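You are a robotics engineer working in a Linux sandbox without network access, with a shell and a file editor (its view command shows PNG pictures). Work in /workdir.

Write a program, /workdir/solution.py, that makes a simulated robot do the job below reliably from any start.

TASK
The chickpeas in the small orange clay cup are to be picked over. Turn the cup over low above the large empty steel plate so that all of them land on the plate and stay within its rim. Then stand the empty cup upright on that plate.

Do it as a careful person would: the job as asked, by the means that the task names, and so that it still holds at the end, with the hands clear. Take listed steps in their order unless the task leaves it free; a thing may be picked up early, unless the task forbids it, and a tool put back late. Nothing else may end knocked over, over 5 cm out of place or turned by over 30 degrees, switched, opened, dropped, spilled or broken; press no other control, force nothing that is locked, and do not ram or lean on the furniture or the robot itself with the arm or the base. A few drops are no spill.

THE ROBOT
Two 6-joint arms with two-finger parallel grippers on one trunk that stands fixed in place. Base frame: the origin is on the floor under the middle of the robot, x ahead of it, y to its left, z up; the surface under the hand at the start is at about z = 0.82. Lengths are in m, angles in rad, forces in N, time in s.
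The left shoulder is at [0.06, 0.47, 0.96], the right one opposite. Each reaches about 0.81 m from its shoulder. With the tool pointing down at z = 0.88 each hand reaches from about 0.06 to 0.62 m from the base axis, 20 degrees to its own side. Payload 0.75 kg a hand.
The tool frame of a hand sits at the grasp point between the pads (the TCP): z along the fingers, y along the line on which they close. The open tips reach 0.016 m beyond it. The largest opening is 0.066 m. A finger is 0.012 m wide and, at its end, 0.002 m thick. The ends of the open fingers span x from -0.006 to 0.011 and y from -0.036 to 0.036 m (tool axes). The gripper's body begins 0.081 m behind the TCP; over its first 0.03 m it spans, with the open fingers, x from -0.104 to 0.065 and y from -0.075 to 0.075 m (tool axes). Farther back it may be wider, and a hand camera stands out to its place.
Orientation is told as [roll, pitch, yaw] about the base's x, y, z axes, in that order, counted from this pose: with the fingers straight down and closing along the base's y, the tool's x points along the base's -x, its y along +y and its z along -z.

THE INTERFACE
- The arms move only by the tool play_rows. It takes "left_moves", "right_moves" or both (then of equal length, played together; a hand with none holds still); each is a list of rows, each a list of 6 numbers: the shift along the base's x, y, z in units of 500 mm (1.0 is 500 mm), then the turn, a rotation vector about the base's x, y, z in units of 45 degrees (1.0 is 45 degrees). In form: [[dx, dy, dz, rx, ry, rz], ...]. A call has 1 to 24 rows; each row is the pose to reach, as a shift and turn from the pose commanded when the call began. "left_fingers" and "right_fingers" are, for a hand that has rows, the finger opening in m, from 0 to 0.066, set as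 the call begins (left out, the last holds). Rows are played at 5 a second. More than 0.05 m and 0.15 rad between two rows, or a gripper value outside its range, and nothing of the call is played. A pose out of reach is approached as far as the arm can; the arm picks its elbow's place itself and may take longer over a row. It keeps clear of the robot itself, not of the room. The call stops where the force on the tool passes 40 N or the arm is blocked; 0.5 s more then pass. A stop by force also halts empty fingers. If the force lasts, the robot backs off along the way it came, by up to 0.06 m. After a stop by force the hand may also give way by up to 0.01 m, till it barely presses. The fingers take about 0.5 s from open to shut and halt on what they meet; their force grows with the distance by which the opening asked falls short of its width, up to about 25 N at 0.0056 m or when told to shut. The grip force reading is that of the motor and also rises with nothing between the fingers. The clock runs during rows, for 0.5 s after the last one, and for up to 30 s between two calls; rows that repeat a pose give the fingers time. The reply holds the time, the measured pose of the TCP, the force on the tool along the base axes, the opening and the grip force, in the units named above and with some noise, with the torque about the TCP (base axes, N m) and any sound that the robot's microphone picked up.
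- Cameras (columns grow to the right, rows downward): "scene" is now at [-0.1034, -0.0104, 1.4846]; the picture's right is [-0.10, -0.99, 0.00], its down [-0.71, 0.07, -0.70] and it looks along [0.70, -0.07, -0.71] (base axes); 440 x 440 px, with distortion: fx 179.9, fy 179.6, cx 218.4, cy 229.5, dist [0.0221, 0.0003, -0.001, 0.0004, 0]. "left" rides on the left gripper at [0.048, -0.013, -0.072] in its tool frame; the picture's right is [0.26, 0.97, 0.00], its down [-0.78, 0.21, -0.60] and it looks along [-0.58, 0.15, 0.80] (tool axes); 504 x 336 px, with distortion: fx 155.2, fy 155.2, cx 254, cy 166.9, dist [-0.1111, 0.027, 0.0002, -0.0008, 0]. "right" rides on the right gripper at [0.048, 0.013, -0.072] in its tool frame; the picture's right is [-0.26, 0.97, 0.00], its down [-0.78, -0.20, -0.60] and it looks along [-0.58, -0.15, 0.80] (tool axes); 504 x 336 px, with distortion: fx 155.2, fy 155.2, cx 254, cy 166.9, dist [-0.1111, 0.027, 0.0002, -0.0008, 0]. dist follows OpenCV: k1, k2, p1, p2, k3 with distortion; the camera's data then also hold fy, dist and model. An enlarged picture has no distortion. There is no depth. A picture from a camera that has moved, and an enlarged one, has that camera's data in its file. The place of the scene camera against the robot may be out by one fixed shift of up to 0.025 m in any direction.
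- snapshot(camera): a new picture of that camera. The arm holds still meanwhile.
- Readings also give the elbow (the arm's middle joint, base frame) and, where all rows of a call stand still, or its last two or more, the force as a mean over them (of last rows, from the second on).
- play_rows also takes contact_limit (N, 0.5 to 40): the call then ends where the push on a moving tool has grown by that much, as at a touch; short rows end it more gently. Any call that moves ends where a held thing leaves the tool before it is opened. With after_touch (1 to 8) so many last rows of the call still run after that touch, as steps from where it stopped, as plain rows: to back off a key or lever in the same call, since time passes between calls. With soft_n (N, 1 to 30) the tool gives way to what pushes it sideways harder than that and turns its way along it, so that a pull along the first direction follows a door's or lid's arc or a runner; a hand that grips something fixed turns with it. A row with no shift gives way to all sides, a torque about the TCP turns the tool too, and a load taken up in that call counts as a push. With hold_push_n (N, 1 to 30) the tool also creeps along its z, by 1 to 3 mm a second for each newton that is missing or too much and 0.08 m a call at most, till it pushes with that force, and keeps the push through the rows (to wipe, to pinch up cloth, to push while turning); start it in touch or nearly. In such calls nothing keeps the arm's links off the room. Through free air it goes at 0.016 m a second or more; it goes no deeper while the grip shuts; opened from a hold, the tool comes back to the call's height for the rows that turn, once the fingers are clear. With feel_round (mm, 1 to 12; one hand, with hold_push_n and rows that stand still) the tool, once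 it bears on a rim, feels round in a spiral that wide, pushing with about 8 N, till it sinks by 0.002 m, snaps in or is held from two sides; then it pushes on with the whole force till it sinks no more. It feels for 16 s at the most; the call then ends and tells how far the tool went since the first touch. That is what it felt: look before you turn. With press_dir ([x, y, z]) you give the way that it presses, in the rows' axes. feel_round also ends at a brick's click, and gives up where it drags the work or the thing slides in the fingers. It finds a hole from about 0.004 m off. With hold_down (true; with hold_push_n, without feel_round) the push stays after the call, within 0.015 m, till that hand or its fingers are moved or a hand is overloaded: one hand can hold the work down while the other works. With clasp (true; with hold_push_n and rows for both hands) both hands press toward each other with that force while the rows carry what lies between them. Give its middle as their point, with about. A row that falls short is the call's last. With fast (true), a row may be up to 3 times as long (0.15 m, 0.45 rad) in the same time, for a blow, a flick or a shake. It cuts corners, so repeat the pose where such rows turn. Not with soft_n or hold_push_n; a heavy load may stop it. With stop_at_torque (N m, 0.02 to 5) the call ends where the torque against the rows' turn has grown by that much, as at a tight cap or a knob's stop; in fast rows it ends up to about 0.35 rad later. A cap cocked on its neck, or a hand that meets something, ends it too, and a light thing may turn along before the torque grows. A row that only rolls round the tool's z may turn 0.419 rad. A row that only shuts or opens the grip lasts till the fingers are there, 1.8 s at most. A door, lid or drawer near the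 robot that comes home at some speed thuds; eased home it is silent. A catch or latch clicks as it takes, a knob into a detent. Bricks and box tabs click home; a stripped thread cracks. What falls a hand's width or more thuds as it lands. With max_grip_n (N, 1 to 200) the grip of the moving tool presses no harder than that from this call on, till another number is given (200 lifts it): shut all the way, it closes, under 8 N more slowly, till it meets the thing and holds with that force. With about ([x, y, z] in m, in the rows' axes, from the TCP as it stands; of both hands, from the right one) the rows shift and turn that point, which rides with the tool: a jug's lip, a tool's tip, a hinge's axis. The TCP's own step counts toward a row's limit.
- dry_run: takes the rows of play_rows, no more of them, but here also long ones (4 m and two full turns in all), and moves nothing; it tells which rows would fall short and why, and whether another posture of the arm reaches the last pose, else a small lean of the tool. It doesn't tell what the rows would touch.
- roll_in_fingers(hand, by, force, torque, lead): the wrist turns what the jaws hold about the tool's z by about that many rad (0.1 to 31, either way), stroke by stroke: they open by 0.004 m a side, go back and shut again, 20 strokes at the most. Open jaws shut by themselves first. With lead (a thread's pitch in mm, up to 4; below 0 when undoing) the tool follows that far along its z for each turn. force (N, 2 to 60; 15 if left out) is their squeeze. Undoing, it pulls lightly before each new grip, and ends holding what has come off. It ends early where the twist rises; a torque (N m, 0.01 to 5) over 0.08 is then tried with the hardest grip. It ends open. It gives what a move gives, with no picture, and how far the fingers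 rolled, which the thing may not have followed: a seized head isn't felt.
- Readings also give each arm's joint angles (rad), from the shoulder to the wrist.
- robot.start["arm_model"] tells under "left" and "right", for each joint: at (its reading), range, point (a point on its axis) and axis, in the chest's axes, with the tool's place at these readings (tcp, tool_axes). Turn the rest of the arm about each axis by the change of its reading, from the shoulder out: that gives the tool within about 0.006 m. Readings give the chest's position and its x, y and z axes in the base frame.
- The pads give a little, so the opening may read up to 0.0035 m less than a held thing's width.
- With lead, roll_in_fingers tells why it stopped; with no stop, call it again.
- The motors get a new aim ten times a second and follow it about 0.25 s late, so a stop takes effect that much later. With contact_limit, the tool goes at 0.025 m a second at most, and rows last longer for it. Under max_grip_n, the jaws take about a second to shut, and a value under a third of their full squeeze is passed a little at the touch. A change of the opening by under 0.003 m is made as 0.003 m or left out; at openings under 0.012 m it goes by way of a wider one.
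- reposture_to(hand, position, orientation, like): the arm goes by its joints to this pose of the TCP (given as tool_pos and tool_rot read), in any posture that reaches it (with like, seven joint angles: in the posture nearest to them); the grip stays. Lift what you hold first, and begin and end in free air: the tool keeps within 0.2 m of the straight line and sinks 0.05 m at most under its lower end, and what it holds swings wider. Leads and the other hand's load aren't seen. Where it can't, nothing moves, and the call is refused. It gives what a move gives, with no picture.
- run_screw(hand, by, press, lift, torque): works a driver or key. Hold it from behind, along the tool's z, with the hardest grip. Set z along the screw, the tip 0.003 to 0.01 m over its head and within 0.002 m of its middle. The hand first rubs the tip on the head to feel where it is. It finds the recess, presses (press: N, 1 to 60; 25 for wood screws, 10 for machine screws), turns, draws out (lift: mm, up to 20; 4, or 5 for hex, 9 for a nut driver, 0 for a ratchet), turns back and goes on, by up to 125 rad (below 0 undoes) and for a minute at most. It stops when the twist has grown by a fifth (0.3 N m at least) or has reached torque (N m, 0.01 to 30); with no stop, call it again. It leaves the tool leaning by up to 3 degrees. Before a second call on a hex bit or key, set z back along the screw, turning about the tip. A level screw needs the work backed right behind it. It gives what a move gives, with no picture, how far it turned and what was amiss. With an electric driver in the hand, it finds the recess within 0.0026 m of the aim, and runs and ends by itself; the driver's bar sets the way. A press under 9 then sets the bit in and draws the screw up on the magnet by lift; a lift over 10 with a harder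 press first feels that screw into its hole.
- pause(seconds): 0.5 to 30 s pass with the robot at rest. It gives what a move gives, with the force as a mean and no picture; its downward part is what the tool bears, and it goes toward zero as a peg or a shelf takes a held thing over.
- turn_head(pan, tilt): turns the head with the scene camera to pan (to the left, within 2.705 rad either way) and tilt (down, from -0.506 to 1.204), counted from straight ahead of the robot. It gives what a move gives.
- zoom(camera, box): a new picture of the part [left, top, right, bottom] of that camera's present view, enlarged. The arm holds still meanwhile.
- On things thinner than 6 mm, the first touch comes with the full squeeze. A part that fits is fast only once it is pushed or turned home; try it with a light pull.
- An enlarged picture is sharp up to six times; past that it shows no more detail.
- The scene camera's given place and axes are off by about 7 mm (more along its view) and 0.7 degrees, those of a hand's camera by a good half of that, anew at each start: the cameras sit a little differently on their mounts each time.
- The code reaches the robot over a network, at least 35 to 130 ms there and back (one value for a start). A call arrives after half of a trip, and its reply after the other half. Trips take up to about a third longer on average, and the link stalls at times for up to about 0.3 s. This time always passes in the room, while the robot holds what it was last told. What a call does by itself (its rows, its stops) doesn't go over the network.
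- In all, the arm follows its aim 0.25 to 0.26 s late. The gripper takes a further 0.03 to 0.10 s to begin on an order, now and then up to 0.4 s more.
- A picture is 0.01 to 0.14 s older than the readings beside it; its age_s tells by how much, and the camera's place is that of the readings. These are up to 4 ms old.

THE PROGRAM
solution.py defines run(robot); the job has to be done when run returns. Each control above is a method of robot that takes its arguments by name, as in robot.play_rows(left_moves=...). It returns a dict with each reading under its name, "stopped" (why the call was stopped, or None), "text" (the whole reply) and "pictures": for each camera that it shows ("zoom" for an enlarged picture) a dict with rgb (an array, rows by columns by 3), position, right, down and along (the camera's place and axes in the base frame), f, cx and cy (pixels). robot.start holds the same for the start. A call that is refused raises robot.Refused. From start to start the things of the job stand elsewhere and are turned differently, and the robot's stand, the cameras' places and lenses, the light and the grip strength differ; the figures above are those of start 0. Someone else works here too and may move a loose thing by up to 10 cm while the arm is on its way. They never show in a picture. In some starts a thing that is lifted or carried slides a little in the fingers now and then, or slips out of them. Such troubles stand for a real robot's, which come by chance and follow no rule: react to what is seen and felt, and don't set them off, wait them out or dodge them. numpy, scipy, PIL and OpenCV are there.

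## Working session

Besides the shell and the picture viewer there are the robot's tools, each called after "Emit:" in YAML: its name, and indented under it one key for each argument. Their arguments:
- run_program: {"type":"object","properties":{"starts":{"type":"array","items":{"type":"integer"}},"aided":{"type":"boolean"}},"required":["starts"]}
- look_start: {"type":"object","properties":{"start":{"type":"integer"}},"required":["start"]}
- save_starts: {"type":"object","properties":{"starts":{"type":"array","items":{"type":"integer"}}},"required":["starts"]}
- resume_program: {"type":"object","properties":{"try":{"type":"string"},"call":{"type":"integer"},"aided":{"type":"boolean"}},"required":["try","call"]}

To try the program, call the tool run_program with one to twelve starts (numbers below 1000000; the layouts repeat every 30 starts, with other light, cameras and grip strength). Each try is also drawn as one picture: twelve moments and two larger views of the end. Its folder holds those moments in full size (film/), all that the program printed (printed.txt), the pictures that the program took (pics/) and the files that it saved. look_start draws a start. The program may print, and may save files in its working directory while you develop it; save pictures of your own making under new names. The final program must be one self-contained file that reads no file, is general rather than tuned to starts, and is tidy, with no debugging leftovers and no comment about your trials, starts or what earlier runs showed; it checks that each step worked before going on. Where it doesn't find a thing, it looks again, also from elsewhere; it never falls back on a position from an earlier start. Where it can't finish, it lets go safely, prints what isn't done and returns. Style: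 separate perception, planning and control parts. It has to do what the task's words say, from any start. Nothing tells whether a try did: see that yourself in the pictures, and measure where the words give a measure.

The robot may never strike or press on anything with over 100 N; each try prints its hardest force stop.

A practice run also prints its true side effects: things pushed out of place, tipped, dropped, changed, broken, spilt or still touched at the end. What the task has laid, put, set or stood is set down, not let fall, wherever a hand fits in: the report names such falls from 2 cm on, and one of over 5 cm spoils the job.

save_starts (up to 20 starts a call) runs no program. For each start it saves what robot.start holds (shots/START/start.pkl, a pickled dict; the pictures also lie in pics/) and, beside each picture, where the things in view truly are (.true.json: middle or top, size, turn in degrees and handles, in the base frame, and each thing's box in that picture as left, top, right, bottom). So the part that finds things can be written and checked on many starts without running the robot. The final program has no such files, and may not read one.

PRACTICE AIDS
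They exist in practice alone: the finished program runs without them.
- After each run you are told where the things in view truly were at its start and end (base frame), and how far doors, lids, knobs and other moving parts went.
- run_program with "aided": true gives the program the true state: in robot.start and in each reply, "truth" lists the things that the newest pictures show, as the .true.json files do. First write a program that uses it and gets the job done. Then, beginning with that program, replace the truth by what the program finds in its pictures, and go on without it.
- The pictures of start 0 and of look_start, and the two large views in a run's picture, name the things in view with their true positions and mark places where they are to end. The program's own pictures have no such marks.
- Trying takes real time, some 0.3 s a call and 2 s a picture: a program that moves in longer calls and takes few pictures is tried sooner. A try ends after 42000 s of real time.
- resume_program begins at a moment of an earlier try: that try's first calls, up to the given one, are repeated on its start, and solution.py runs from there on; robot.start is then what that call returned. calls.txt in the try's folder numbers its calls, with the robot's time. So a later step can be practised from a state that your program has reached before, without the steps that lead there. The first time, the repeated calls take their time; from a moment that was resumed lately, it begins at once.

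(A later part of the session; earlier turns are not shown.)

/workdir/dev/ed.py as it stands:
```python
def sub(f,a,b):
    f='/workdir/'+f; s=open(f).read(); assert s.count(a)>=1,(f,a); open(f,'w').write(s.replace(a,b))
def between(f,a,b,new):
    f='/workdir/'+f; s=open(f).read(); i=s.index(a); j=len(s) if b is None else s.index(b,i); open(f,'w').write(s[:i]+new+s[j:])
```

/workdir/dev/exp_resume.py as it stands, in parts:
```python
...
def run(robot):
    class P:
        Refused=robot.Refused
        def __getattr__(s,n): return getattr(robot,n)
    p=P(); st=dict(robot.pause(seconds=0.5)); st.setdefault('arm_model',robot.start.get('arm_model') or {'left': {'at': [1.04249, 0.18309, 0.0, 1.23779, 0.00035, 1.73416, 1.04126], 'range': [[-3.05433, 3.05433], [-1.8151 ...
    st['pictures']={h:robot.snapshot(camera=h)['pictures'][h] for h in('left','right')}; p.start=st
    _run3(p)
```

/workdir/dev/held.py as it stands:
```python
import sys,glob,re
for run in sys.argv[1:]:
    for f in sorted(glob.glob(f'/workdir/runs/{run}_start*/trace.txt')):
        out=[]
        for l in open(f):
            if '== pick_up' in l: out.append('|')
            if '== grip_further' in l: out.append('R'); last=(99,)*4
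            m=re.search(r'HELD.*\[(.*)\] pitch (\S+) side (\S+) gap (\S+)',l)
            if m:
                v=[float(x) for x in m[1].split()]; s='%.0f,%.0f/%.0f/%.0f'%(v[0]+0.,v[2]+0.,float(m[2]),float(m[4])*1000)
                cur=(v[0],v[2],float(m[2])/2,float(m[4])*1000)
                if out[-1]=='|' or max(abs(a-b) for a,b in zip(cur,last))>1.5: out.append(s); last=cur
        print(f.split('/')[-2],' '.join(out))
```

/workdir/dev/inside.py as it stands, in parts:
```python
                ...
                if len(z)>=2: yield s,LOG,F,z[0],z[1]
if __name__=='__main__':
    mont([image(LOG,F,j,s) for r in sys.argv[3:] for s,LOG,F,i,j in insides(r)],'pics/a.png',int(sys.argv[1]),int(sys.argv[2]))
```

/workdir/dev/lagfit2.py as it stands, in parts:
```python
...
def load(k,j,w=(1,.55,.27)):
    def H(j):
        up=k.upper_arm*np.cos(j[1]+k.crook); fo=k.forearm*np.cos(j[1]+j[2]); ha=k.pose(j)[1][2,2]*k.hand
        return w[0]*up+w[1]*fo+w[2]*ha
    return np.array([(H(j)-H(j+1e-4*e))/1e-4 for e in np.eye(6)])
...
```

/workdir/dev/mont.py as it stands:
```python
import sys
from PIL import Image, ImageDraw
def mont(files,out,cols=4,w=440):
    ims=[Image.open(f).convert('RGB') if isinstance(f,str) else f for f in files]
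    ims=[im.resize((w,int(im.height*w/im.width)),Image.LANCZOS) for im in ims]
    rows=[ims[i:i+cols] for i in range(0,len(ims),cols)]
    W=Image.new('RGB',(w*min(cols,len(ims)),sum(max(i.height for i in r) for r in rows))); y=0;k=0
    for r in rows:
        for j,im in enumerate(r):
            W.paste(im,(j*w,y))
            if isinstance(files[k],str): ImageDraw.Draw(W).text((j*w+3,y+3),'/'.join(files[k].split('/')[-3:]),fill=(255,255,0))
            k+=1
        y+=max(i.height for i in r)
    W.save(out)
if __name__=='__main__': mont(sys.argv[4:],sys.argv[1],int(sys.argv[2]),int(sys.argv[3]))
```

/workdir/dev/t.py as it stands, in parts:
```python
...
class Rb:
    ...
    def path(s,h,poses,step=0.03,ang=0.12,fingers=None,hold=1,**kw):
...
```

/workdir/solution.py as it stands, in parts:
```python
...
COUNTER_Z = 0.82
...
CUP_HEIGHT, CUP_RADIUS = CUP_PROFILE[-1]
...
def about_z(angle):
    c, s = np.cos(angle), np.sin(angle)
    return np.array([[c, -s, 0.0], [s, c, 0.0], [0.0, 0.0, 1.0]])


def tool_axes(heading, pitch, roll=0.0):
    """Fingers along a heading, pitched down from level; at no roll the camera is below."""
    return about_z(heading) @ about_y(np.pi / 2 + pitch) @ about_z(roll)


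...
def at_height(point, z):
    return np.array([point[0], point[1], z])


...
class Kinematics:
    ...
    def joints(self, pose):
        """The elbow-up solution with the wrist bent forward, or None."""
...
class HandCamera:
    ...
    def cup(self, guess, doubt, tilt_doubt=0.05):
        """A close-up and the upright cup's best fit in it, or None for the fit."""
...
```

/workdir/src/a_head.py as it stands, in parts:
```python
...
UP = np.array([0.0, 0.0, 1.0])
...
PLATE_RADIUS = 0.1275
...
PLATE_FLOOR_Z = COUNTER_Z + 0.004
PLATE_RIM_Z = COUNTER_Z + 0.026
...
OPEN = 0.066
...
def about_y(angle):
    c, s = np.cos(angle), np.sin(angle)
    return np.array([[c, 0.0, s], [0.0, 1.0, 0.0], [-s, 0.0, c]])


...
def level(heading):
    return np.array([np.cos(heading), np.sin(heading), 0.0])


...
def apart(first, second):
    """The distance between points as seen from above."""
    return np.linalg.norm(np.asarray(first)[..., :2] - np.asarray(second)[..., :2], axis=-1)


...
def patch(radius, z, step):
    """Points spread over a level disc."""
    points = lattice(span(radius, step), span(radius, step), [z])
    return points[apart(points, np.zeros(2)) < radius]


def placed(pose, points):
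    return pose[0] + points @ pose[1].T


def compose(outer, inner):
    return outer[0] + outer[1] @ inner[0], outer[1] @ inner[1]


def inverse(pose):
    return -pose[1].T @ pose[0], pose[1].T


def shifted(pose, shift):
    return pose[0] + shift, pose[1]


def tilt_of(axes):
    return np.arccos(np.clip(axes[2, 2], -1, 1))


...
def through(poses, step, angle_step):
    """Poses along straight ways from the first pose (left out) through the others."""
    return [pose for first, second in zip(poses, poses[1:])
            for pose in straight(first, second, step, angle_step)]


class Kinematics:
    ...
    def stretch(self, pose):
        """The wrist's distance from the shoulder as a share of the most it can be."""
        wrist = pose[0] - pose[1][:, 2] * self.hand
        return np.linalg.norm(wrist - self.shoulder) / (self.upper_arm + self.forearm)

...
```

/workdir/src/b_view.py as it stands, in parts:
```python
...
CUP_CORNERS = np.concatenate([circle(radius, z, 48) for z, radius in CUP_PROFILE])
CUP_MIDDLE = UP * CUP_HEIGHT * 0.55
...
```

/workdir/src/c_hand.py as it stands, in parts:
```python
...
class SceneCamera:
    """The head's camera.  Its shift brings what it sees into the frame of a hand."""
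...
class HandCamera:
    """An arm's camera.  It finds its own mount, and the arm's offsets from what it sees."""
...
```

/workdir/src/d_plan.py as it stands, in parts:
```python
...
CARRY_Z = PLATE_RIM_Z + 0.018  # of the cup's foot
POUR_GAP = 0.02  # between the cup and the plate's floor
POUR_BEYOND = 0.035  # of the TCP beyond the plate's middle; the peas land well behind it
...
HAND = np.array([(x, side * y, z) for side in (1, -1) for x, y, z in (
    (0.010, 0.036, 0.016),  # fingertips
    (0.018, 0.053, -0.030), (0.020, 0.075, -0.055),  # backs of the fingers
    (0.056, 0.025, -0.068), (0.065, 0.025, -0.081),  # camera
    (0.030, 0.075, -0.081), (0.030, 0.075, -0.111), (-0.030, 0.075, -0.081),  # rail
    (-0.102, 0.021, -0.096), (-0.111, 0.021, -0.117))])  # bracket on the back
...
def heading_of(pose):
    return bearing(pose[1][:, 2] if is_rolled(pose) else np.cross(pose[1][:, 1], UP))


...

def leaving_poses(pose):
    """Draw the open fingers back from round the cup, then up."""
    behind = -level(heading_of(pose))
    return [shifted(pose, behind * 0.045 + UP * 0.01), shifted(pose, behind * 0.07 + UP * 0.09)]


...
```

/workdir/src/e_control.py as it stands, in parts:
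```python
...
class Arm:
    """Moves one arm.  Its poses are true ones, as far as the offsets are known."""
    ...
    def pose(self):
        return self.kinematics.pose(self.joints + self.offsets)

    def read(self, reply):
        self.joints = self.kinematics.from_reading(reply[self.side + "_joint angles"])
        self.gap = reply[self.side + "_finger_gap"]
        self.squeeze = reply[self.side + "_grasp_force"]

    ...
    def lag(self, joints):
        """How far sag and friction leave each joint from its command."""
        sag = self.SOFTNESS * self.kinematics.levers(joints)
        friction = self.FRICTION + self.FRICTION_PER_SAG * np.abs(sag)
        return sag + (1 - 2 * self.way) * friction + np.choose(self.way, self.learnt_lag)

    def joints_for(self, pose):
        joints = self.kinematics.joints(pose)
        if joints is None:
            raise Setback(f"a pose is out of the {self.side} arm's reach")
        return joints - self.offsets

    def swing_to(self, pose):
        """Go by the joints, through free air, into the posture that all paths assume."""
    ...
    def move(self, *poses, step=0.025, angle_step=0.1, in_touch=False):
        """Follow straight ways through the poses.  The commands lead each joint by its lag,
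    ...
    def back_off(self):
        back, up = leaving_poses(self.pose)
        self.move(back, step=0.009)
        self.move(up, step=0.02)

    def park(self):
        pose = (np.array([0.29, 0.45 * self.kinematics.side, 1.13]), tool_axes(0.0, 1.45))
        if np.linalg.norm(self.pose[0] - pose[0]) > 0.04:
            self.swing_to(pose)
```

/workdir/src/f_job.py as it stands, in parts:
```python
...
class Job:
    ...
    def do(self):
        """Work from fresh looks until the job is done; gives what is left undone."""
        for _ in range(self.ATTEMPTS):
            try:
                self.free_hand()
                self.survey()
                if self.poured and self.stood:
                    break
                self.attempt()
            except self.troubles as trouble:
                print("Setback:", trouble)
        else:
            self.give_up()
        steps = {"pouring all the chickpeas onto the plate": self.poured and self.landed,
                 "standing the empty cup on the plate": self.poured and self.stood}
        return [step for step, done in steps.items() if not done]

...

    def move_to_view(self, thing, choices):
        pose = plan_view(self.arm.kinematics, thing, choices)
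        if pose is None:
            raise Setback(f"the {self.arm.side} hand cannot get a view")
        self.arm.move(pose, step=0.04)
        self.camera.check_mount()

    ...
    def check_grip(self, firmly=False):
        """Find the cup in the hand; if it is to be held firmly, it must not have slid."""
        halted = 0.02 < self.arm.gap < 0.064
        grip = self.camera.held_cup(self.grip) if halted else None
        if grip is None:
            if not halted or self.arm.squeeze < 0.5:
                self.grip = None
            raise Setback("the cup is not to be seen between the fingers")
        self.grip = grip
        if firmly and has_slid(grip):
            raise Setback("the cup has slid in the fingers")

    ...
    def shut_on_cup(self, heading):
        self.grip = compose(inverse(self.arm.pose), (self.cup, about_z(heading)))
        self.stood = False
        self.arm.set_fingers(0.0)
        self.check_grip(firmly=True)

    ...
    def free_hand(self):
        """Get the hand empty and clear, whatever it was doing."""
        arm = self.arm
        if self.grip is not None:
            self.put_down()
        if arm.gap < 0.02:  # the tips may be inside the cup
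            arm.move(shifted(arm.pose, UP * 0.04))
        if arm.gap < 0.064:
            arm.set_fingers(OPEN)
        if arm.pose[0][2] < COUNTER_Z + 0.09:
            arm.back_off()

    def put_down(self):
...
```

Emit:
resume_program:
  try: "028_start72"
  call: 85

```text
start 72: the program ran to its end; ended at 270 s after 168 calls; force stops 0; side effects: clay cup tipped; picture: runs/037_start72/film.png
truly, at the start (base frame, m): clay cup middle [0.466, -0.072, 0.855], turned -42.0 degrees; thali plate middle [0.484, 0.164, 0.833], turned 178.0 degrees
truly, at the end (base frame, m): clay cup middle [0.499, 0.25, 0.86], turned 24.0 degrees; thali plate middle [0.485, 0.165, 0.833], turned 178.0 degrees; dough ball middle [0.5, -0.54, 0.839]; thali plate middle [0.5, -0.57, 0.833], turned -180.0 degrees; dough ball middle [0.5, -0.6, 0.839]; puri press lid middle [0.601, -0.29, 0.857], turned to -0.0 degrees (shut 0.0, open 105.0)
truly, parts that move: puri press lid turns from 0 (shut) to 105 (open) degrees: -0 at the start, -0 to -0 on the way, -0 at the end; hand mill crank turns from 0 (shut) to 360 (open) degrees: -0 at the start, -0 to -0 on the way, -0 at the end; churn paddle turns from 0 (shut) to 360 (open) degrees: -0 at the start, -0 to -0 on the way, -0 at the end; churn head slides from 0 (shut) to 140 (open) mm: -0 at the start, -0 to -0 on the way, -0 at the end; churn crank turns from 0 (shut) to 360 (open) degrees: -0 at the start, -0 to -0 on the way, -0 at the end; masala drawer slides from 0 (shut) to 336 (open) mm: 0 at the start, 0 to 0 on the way, 0 at the end; utensil drawer slides from 0 (shut) to 336 (open) mm: 0 at the start, 0 to 0 on the way, 0 at the end
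Setback: the cup is no longer where it was
Setback: the large plate and an upright cup are not both to be seen
Setback: the large plate and an upright cup are not both to be seen
Setback: the large plate and an upright cup are not both to be seen
Setback: the large plate and an upright cup are not both to be seen
Setback: the large plate and an upright cup are not both to be seen
Setback: the large plate and an upright cup are not both to be seen
Setback: the large plate and an upright cup are not both to be seen
Setback: the large plate and an upright cup are not both to be seen
Setback: the large plate and an upright cup are not both to be seen
Not done: pouring all the chickpeas onto the plate, standing the empty cup on the plate.
```

```bash
cd /workdir; grep -n -A32 "== pick_up" runs/037_start72/trace.txt | grep -v "mount\|plan_" | cut -c1-150 | head -40; python dev/lk.py 037 4 400 72:21,24,26,28,30,32,34,38
```

```text
18:[12] == pick_up t=123.5
19-[13]   move t=126.7 left [ 429.  264. 1016.] err(f,l,z) [-0.8 -0.5 11.9] ang [-0.5 -1.  -0. ] bend 0.99 str 0.700 gap 0.066 F [14.8, -9.0, 4.3] lag
21-[15]     fit ('0.93', array([540.5, 196.2, 824.1]), 'tilt 2.8') 0.2s
22-[15]     fit ('0.93', array([540.6, 196.3, 824.1]), 'tilt 2.8') 0.2s
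23-[15]   offsets [0.  0.1 0.1 5.6 0.2 0.6] misfit 0.52
25-[15] == descend_to_cup t=126.7
26-[16]   move t=130.5 left [470. 192. 943.] err(f,l,z) [1.6 0.3 0.7] ang [ 0.3 -1.1  0.6] bend 0.78 str 0.669 gap 0.066 F [-9.2, 12.1, 1.5] lag2 [-21
28-[18]     fit ('0.96', array([540.9, 206.9, 820.4]), 'tilt 1.2') 0.3s
29-[18]     fit ('0.96', array([541. , 206.9, 820.4]), 'tilt 1.2') 0.2s
30-[18]   offsets [-0.   0.3  0.   6.8  0.3 -1. ] misfit 0.52
31-[19]   move t=133.4 left [475. 201. 914.] err(f,l,z) [-3.1  2.9 -3.8] ang [0.2 0.2 0.6] bend 0.72 str 0.655 gap 0.066 F [0.7, -3.4, 5.4] lag2 [-21.
32-[20]     fit None 0.0s
33-[20]     fit ('0.90', array([491. , 220.5, 823. ]), 'tilt 1.7') 0.3s
34-[20]   offsets [-0.   0.2  0.1  6.8  0.2 -0.9] misfit 0.52
35-[20] SETBACK the cup is no longer where it was
36-[20] == free_hand t=133.4
37-[20] == survey t=133.4
38-[24]     fit ('0.87', array([483.3, 180.9, 849.3]), 'tilt 0.0') 1.1s
39-[25]     fit ('0.88', array([485.5, 180.7, 846.4]), 'tilt 0.0') 0.2s
40-[25]     fit None 0.9s
41-[28]     fit ('0.88', array([483.4, 180.7, 848.4]), 'tilt 0.0') 0.8s
42-[29]     fit ('0.88', array([485.6, 180.7, 845.6]), 'tilt 0.0') 0.2s
43-[29]     fit None 1.1s
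44-[32]     fit ('0.91', array([482.8, 182.9, 850. ]), 'tilt 0.0') 1.0s
45-[33]     fit ('0.90', array([485.5, 182.4, 846.5]), 'tilt 0.0') 0.2s
46-[33]     fit None 0.9s
47-[36]     fit ('0.67', array([483.3, 179.3, 848.4]), 'tilt 0.0') 0.9s
48-[37]     fit ('0.88', array([485.2, 179.5, 845.8]), 'tilt 0.0') 0.2s
49-[37]     fit None 0.8s
50-[37] SETBACK the large plate and an upright cup are not both to be seen
```

View /workdir/pics/a.png

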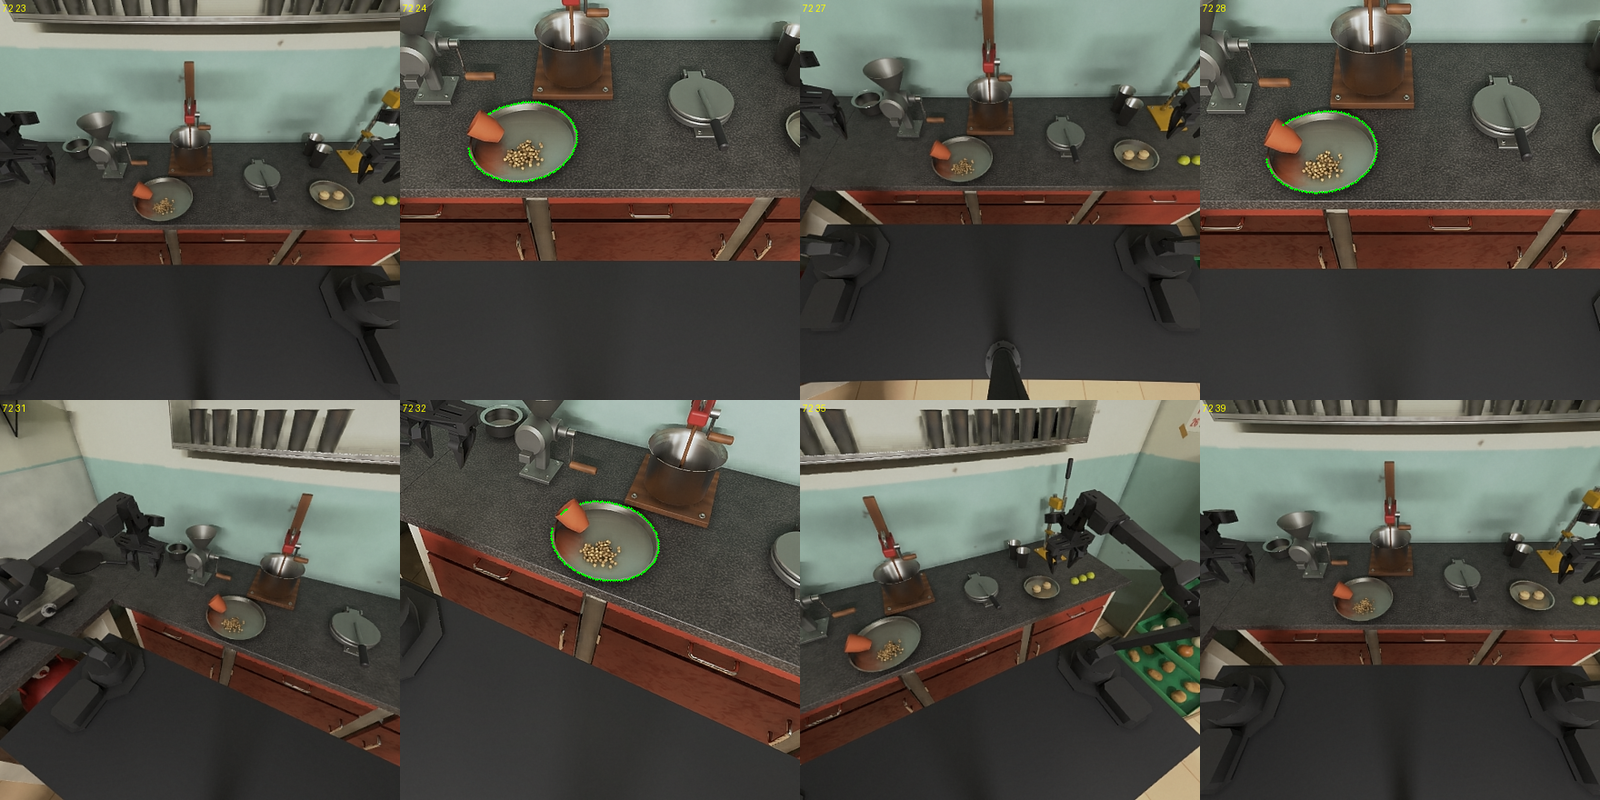

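```bash
cd /workdir && cat > /tmp/e.py <<'E'
import sys; sys.path.insert(0,'/workdir/dev')
from ed import *
between('src/e_control.py','    def park(self)',None,'''    def park(self):
        """Go straight up, clear of the cup, and then out of the head's view."""
        parked = (np.array([0.29, 0.45 * self.kinematics.side, 1.13]), tool_axes(0.0, 1.45))
        position, axes = self.pose
        clear = (at_height(position, CLEAR_Z), axes)
        if position[2] < CLEAR_Z - 0.02 and self.kinematics.joints(clear) is not None:
            self.move(clear, step=0.02)
        if np.linalg.norm(position - parked[0]) > 0.04:
            self.swing_to(parked)


''')
sub('src/d_plan.py','POUR_GAP = ','CLEAR_Z = COUNTER_Z + 0.18  # of the TCP, for swinging the empty hand\nPOUR_GAP = ')
sub('src/d_plan.py','def leaving_poses(pose):','''def is_round_cup(pose, foot):
    """Whether open fingers at this pose are on both sides of the standing cup."""
    ahead, aside, up = (foot - pose[0]) @ about_z(heading_of(pose))
    return abs(ahead) < 0.035 and abs(aside) < 0.015 and -up < CUP_HEIGHT + 0.01


def leaving_poses(pose):''')
sub('src/f_job.py','''        if arm.pose[0][2] < COUNTER_Z + 0.09:
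            arm.back_off()
''','''        if self.cup is not None and is_round_cup(arm.pose, self.cup):
            arm.back_off()
''')
E
python /tmp/e.py; dev/build.sh dev; cat dev/exp_resume.py >> solution.py
```

```text
(no output)
```

Emit:
resume_program:
  try: "028_start72"
  call: 85

```text
start 72: the program ran to its end; ended at 261 s after 122 calls; force stops 0; side effects: none; picture: runs/038_start72/film.png
truly, at the start (base frame, m): clay cup middle [0.466, -0.072, 0.855], turned -42.0 degrees; thali plate middle [0.484, 0.164, 0.833], turned 178.0 degrees
truly, at the end (base frame, m): clay cup middle [0.527, 0.194, 0.859], turned -7.0 degrees; thali plate middle [0.485, 0.164, 0.833], turned 178.0 degrees; dough ball middle [0.5, -0.54, 0.839]; thali plate middle [0.5, -0.57, 0.833], turned -180.0 degrees; dough ball middle [0.5, -0.6, 0.839]; puri press lid middle [0.601, -0.29, 0.857], turned to -0.0 degrees (shut 0.0, open 105.0)
truly, parts that move: puri press lid turns from 0 (shut) to 105 (open) degrees: -0 at the start, -0 to -0 on the way, -0 at the end; hand mill crank turns from 0 (shut) to 360 (open) degrees: -0 at the start, -0 to -0 on the way, -0 at the end; churn paddle turns from 0 (shut) to 360 (open) degrees: -0 at the start, -0 to -0 on the way, -0 at the end; churn head slides from 0 (shut) to 140 (open) mm: -0 at the start, -0 to -0 on the way, -0 at the end; churn crank turns from 0 (shut) to 360 (open) degrees: -0 at the start, -0 to -0 on the way, -0 at the end; masala drawer slides from 0 (shut) to 336 (open) mm: 0 at the start, 0 to 0 on the way, 0 at the end; utensil drawer slides from 0 (shut) to 336 (open) mm: 0 at the start, 0 to 0 on the way, 0 at the end
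Setback: the cup is no longer where it was
Done.
```

```bash
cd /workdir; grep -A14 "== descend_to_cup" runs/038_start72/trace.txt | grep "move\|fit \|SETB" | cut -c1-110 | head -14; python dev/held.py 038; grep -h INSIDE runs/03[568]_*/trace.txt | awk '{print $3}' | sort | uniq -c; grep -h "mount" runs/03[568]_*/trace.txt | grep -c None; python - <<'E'
import glob,re,numpy as np
S={}
for f in glob.glob('runs/03[56]_*/trace.txt'):
    step=None
    for l in open(f):
        m=re.search(r'== (\w+)',l)
        if m: step=m[1]
        m=re.search(r"^\[(\d+)\]     fit \('(\S+)'",l)
        if m: S.setdefault(step,{}).setdefault((f,m[1],'p' if 'tilt 0.0' in l else 'c'),[]).append(float(m[2]))
        m=re.search(r'HELD.*sup \[(.*)\] tilt',l)
        if m: S.setdefault('held',{})[(f,l[:6],'')]=[float(x) for x in m[1].split(', ') if x!='None']
for k,v in S.items():
    a=sorted((max(x),key[0][5:17],key[1]) for key,x in v.items()); print(k,len(a),a[:3])
E
```

```text
[16]   move t=128.6 left [471. 193. 944.] err(f,l,z) [2.3 1.1 2.5] ang [ 0.3 -1.   0.4] bend 0.77 str 0.669 ga
[18]     fit ('0.96', array([542.2, 206.8, 822. ]), 'tilt 1.4') 0.2s
[18]     fit ('0.97', array([542.3, 206.8, 822. ]), 'tilt 1.5') 0.2s
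[18]   offsets [-0.   0.3  0.   6.6  0.1 -0.7] misfit 0.61
[19]   move t=131.2 left [476. 201. 914.] err(f,l,z) [-1.9  2.9 -3.8] ang [ 0.8 -0.1  0.5] bend 0.73 str 0.658
[20]     fit None 0.0s
[20]     fit ('0.93', array([490.6, 220.2, 823.2]), 'tilt 1.4') 0.3s
[20]   offsets [-0.   0.2  0.1  6.6  0.  -0.7] misfit 0.61
[20] SETBACK the cup is no longer where it was
[21]   move t=133.6 left [ 479.  201. 1002.] err(f,l,z) [ 3.3 -0.2  2.4] ang [ 0.3 -0.7  0.1] bend 0.85 str 0.
[25]     fit ('1.00', array([483.9, 179.6, 849.5]), 'tilt 0.0') 0.9s
[38]   move t=151.4 left [438. 169. 945.] err(f,l,z) [-0.7 -3.9  4.5] ang [-0.7 -0.6  0.2] bend 1.40 str 0.808
[40]     fit ('0.92', array([490. , 218.9, 825.2]), 'tilt 0.6') 0.1s
[40]     fit ('0.92', array([490. , 218.8, 825.2]), 'tilt 0.6') 0.2s
038_start72 | | -2,-1/41/56 -0,-1/42/54
     23 False
0
survey 300 [(0.73, '035_start96/', '95'), (0.74, '035_start94/', '6'), (0.76, '035_start91/', '110')]
look_at_plate 159 [(0.7, '035_start96/', '13'), (0.71, '036_start103', '82'), (0.71, '036_start104', '13')]
pick_up 53 [(0.93, '036_start106', '17'), (0.94, '035_start100', '17'), (0.94, '035_start98/', '17')]
descend_to_cup 265 [(0.9, '035_start98/', '28'), (0.9, '036_start103', '92'), (0.92, '036_start103', '96')]
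steer_round_cup 236 [(0.71, '035_start97/', '177'), (0.71, '035_start97/', '224'), (0.71, '036_start97/', '34')]
held 525 [(0.71, '035_start97/', '[226] '), (0.71, '036_start106', '[228] '), (0.71, '036_start106', '[233] ')]
bring_over_plate 46 [(0.52, '036_start97/', '89'), (0.53, '035_start100', '107'), (0.53, '035_start93/', '106')]
put_down 8 [(0.62, '036_start103', '56'), (0.63, '036_start103', '57'), (0.72, '036_start106', '151')]
plate_has_moved 132 [(0.48, '036_start90/', '60'), (0.49, '036_start104', '56'), (0.5, '035_start90/', '51')]
carry 44 [(0.8, '035_start96/', '67'), (0.8, '036_start90/', '81'), (0.81, '035_start90/', '73')]
let_go 22 [(0.89, '036_start102', '99'), (0.92, '035_start94/', '154'), (0.93, '035_start90/', '91')]
look_inside 22 [(0.89, '036_start107', '163'), (0.9, '035_start90/', '95'), (0.9, '035_start96/', '88')]
```

```bash
cd /workdir && nproc && cat > dev/fake.py <<'E'
"""fake.py first count [disturb]: the job's logic on random layouts, ideal arms, no pictures"""
import sys,pickle,glob,io,contextlib,types,os
os.environ['OMP_NUM_THREADS']=os.environ['OPENBLAS_NUM_THREADS']='1'
m=types.ModuleType('sol'); sys.modules['sol']=m
exec(''.join(open(f).read() for f in sorted(glob.glob('/workdir/src/[a-f]_*.py'))),m.__dict__); globals().update({k:v for k,v in m.__dict__.items() if not k.startswith('__')})
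START=pickle.load(open('/workdir/shots/0/start.pkl','rb'))
class W: pass
def box_d(p,c,h): return np.linalg.norm(np.maximum(np.abs(p[...,:2]-c)-h,0),axis=-1)
def things_d(p):
    q=p[...,:2]-W.off
    return np.minimum.reduce([apart(q,np.array([.551,-.34]))-.08,box_d(q,[.45,-.34],[.05,.015]),box_d(q,[.7,0],[.1,.1]),box_d(q,[.66,.40],[.07,.06]),box_d(q,[.64,.27],[.015,.04])])
class FC:
    shift=np.zeros(3)
    def __init__(s): s.shift=np.zeros(3)
    def clearance(s,p): return things_d(p+np.maximum(p[...,2:]-.84,0)*np.array([.6,-.1,0]))
    def is_bare(s,p): return (things_d(p)>0)&(p[...,0]>.295+W.off[0])&(apart(p,W.plate)>PLATE_RADIUS)&((apart(p,W.cup0)<.22)|(apart(p,W.plate)<.26))
def cup_pose(): return compose(W.holder.pose,W.grip) if W.holder else (W.cup,np.eye(3))
def note(k,v,low=True):
    if k not in W.ext or (v<W.ext[k][0])==low: W.ext[k]=(round(float(v),3),W.step)
def play(s,commands,**o):
    for c in commands:
        new=c+s.lag(c+s.lag(c)); old=s.joints; s.joints=new
        if W.holder is s:
            p=cup_pose(); low=placed(p,CUP_CORNERS)[:,2].min(); g=PLATE_FLOOR_Z if apart(p[0],W.plate)<.11 else COUNTER_Z
            if low<g-.0005 and tilt_of(p[1])<.3: s.joints=s.kinematics.joints(shifted(s.pose,UP*(g-low))); s.joints=old if s.joints is None else s.joints; p=cup_pose()
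            pts=placed(p,CUP_CORNERS); near=abs(apart(pts,W.plate)-PLATE_RADIUS)<.006
            if near.any(): note('cup_rim',pts[near,2].min()-PLATE_RIM_Z)
            if tilt_of(p[1])>1.65 and W.peas is None:
                W.peas=placed(p,UP*CUP_HEIGHT)-W.plate; note('peas_off',np.linalg.norm(W.peas[:2]),False)
            note('cup_thing',things_d(pts).min())
            if W.slips and p[0][2]>.858 and W.step=='hold_up':
                W.slips-=1; a=W.rng.uniform(0,.35); W.grip=compose(W.grip,(np.array([0,0,-W.rng.uniform(.012,.036)])+CUP_MIDDLE-about_y(-a)@CUP_MIDDLE,about_y(-a)))
        note('bend',s.joints[4]); note('stretch',s.kinematics.stretch(s.pose),False); note('jump',abs(new-old).max(),False)
        pts=placed(s.pose,HAND); note('hand_z',pts[:,2].min()-COUNTER_Z)
        near=abs(apart(pts,W.plate)-PLATE_RADIUS)<.012
        if near.any(): note('hand_rim',pts[near,2].min()-PLATE_RIM_Z)
        if (pts[:,2]<.9).any(): note('hand_thing',things_d(pts[pts[:,2]<.9]).min())
    s.command=commands[-1]
    f=o.get(s.side+'_fingers')
    if f==0 and not W.holder: W.holder,W.grip=s,compose(inverse(s.pose),(W.cup,about_z(heading_of(s.pose)))); s.gap=W.rng.choice([.052,.056]); s.squeeze=20; W.grips+=1
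    if f==OPEN:
        if W.holder is s: W.cup=cup_pose()[0]; note('drop',W.cup[2]-PLATE_FLOOR_Z,False); W.holder=None
        s.gap=OPEN
def swing(s,pose): s.joints=s.joints_for(pose); s.command=s.joints-s.lag(s.joints)
Arm.play=play; Arm.swing_to=swing
def free_place(p,r,other):
    for _ in range(50):
        q=p+level(W.rng.uniform(0,7))*W.rng.uniform(.03,.1)
        if things_d(q)>r+.01 and apart(q,other)>PLATE_RADIUS+.05 and q[0]>.28+W.off[0]+r*.8: return q
    return p
def survey(s): W.cup0=W.cup; return W.plate.copy(),W.cup.copy()
def plate_now(s,last):
    if W.move=='plate' and W.holder and apart(W.holder.pose[0],W.plate)<.12: W.move='plate!'; W.plate=free_place(W.plate,.128,np.ones(3)*9)
    return W.plate.copy()
def standing(s,g,d,ground=None):
    if W.move=='cup' and np.linalg.norm(s.arm.pose[0]-W.cup)<.12: W.move='cup!'; W.cup=free_place(W.cup,.035,W.plate)
    return W.cup.copy()
SceneCamera.survey=survey; SceneCamera.plate_now=plate_now; SceneCamera.clutter_round=lambda s,c,p: FC()
SceneCamera.peas_on=lambda s,p: p+W.peas+patch(.042,0,.005)
HandCamera.__init__=lambda s,r,a: setattr(s,'arm',a); HandCamera.check_mount=lambda s: True
HandCamera.sight_plate=lambda s,g: W.plate.copy(); HandCamera.pose_in=lambda s,x:(x,np.eye(3)); HandCamera.standing_cup=standing
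HandCamera.sees_upright_cup=lambda s,g: True; HandCamera.sees_peas_in_cup=lambda s,g: False; HandCamera.held_cup=lambda s,g: W.grip if W.holder else None
def _step(name):
    orig=getattr(Job,name)
    def f(s,*a,**k):
        was=W.step; W.step=name if name not in('carry','move_to_view') else was+'/'+name
        try: return orig(s,*a,**k)
        finally: W.step=was
    setattr(Job,name,f)
for n in 'survey look_at_plate pick_up descend_to_cup grip_further_round hold_up carry move_to_view pour turn_back stand_on_plate set_down release look_inside put_down'.split(): _step(n)
class R:
    start=START
    class Refused(Exception): pass
def one(seed,disturb):
    rng=W.rng=np.random.default_rng(seed); W.off=rng.choice([-.05,0,.05],2); W.ext={}; W.step=''; W.holder=W.peas=None; W.grips=0
    while True:
        W.plate=at_height(W.off+rng.uniform([.385,.02],[.465,.26]),PLATE_RIM_Z); W.cup=at_height(W.off+rng.uniform([.33,-.28],[.58,-.07]),COUNTER_Z)
        if apart(W.cup,W.plate)>.19 and things_d(W.cup)>.05 and things_d(W.plate)>.135: break
    W.slips=rng.choice([0,1,2]) if disturb else 0; W.move=rng.choice(['','cup','plate']) if disturb else ''; c,p=W.cup.copy(),W.plate.copy(); sl=W.slips
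    out=io.StringIO()
    with contextlib.redirect_stdout(out): run(R())
    lines=out.getvalue().strip().split('\n'); lim=dict(bend=.27,stretch=-.96,jump=-.8,hand_z=.005,hand_rim=.003,cup_rim=.003,peas_off=-.06,drop=-.004,hand_thing=.002,cup_thing=.002)
    bad={k:v for k,v in W.ext.items() if (v[0]<lim[k] if lim[k]>0 else v[0]>-lim[k])}
    sb=sorted({l[9:] for l in lines[:-1] if 'has slid' not in l and 'no longer where' not in l})
    if bad or sb or lines[-1]!='Done.': return f"{seed} c{np.round(c[:2],2)} p{np.round(p[:2],2)}{'>'+str(np.round(W.plate[:2],2)) if W.move=='plate!' else ''} {W.move} sl{sl} {lines[-1][:8]} {sb} {bad}"
if __name__=='__main__':
    import multiprocessing as mp
    a,n=int(sys.argv[1]),int(sys.argv[2])
    with mp.Pool(os.cpu_count()) as P: res=[r for r in P.starmap(one,[(s,len(sys.argv)>3) for s in range(a,a+n)],1) if r]
    print(len(res),'of',n,'flagged;',sum('Not done' in r for r in res),'not done'); print('\n'.join(r[:230] for r in res[:25]))
E
time timeout 560 python dev/fake.py 0 100
```

```text
2
35 of 100 flagged; 0 not done
3 c[ 0.42 -0.18] p[0.47 0.08]  sl0 Done. [] {'hand_rim': (-0.014, 'pour')}
8 c[ 0.58 -0.15] p[0.51 0.05]  sl0 Done. [] {'hand_rim': (-0.014, 'pour')}
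11 c[ 0.29 -0.3 ] p[0.37 0.11]  sl0 Done. [] {'hand_rim': (-0.012, 'pour')}
12 c[ 0.37 -0.26] p[0.46 0.02]  sl0 Done. [] {'hand_rim': (-0.004, 'pour')}
16 c[ 0.42 -0.15] p[0.42 0.04]  sl0 Done. [] {'hand_rim': (-0.004, 'pour')}
19 c[ 0.35 -0.21] p[0.46 0.09]  sl0 Done. [] {'hand_rim': (-0.014, 'pour')}
20 c[ 0.51 -0.24] p[ 0.47 -0.  ]  sl0 Done. [] {'hand_rim': (-0.004, 'pour')}
22 c[ 0.54 -0.18] p[0.45 0.04]  sl0 Done. [] {'hand_rim': (-0.011, 'pour')}
27 c[ 0.33 -0.17] p[0.4  0.07]  sl0 Done. [] {'hand_rim': (-0.011, 'pour')}
29 c[ 0.45 -0.3 ] p[0.48 0.09]  sl0 Done. [] {'hand_rim': (-0.014, 'pour')}
30 c[ 0.31 -0.25] p[0.4  0.05]  sl0 Done. [] {'hand_rim': (-0.004, 'pour')}
32 c[ 0.46 -0.19] p[0.48 0.06]  sl0 Done. [] {'hand_rim': (-0.014, 'pour')}
34 c[ 0.44 -0.23] p[0.4  0.03]  sl0 Done. [] {'hand_rim': (-0.004, 'pour')}
37 c[ 0.46 -0.16] p[0.39 0.09]  sl0 Done. [] {'hand_rim': (-0.011, 'pour')}
38 c[ 0.44 -0.08] p[0.35 0.19]  sl0 Done. [] {'hand_z': (0.002, 'release')}
39 c[ 0.46 -0.16] p[0.48 0.05]  sl0 Done. [] {'hand_rim': (-0.013, 'pour')}
44 c[ 0.46 -0.19] p[0.5  0.01]  sl0 Done. [] {'hand_rim': (-0.011, 'pour')}
49 c[ 0.44 -0.14] p[0.38 0.11]  sl0 Done. [] {'hand_rim': (-0.013, 'pour')}
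50 c[ 0.52 -0.15] p[0.49 0.09]  sl0 Done. [] {'hand_rim': (-0.014, 'pour')}
58 c[ 0.38 -0.15] p[0.46 0.03]  sl0 Done. [] {'hand_rim': (-0.004, 'pour')}
59 c[ 0.47 -0.24] p[0.5  0.05]  sl0 Done. [] {'hand_rim': (-0.014, 'pour')}
63 c[ 0.46 -0.24] p[0.46 0.07]  sl0 Done. [] {'hand_rim': (-0.013, 'pour')}
64 c[ 0.47 -0.08] p[0.39 0.17]  sl0 Done. [] {'hand_z': (-0.0, 'release')}
65 c[ 0.34 -0.13] p[0.38 0.06]  sl0 Done. [] {'hand_rim': (-0.004, 'pour')}
67 c[ 0.45 -0.15] p[0.45 0.14]  sl0 Done. [] {'hand_z': (-0.005, 'release')}
real	4m36.228s
user	8m59.081s
sys	0m0.624s
```

```bash
cd /workdir && sed -i 's/^Arm.play=play; Arm.swing_to=swing/Arm.play=play; Arm.swing_to=swing; Arm.lag=lambda s,j: np.zeros(6)/' dev/fake.py; time timeout 570 python dev/fake.py 0 160
```

```text
0 of 160 flagged; 0 not done

real	5m33.952s
user	10m50.095s
sys	0m0.651s
```

```bash
cd /workdir; time timeout 575 python dev/fake.py 200 130 d
```

```text
1 of 130 flagged; 0 not done
206 c[ 0.41 -0.04] p[0.42 0.31]  sl2 Done. [] {'stretch': (0.986, 'set_down')}
real	6m46.128s
user	13m12.969s
sys	0m0.665s
```

```bash
cd /workdir && cat > /tmp/t.py <<'E'
import sys; sys.path.insert(0,'dev')
from fake import *
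import fake
mv=Arm.move
def move(s,*p,**k):
    st=[round(s.kinematics.stretch(x),3) for x in through([s.pose,*p],.02,.1)]
    if max(st)>.93: print(W.step,s.side,st[0],max(st),st[-1],np.round(p[-1][0],3),round(heading_of(p[-1]),2),file=sys.stderr)
    mv(s,*p,**k)
Arm.move=move
print(one(206,True))
E
python /tmp/t.py 2>&1 | head -20
```

```text
set_down left 0.913 0.986 0.986 [ 0.442 -0.026  0.909] -0.4
set_down left 0.982 0.982 0.979 [ 0.442 -0.026  0.888] -0.4
release left 0.951 0.951 0.801 [ 0.426 -0.019  0.851] -0.4
206 c[ 0.41 -0.04] p[0.42 0.31]  sl2 Done. [] {'stretch': (0.986, 'set_down')}
```

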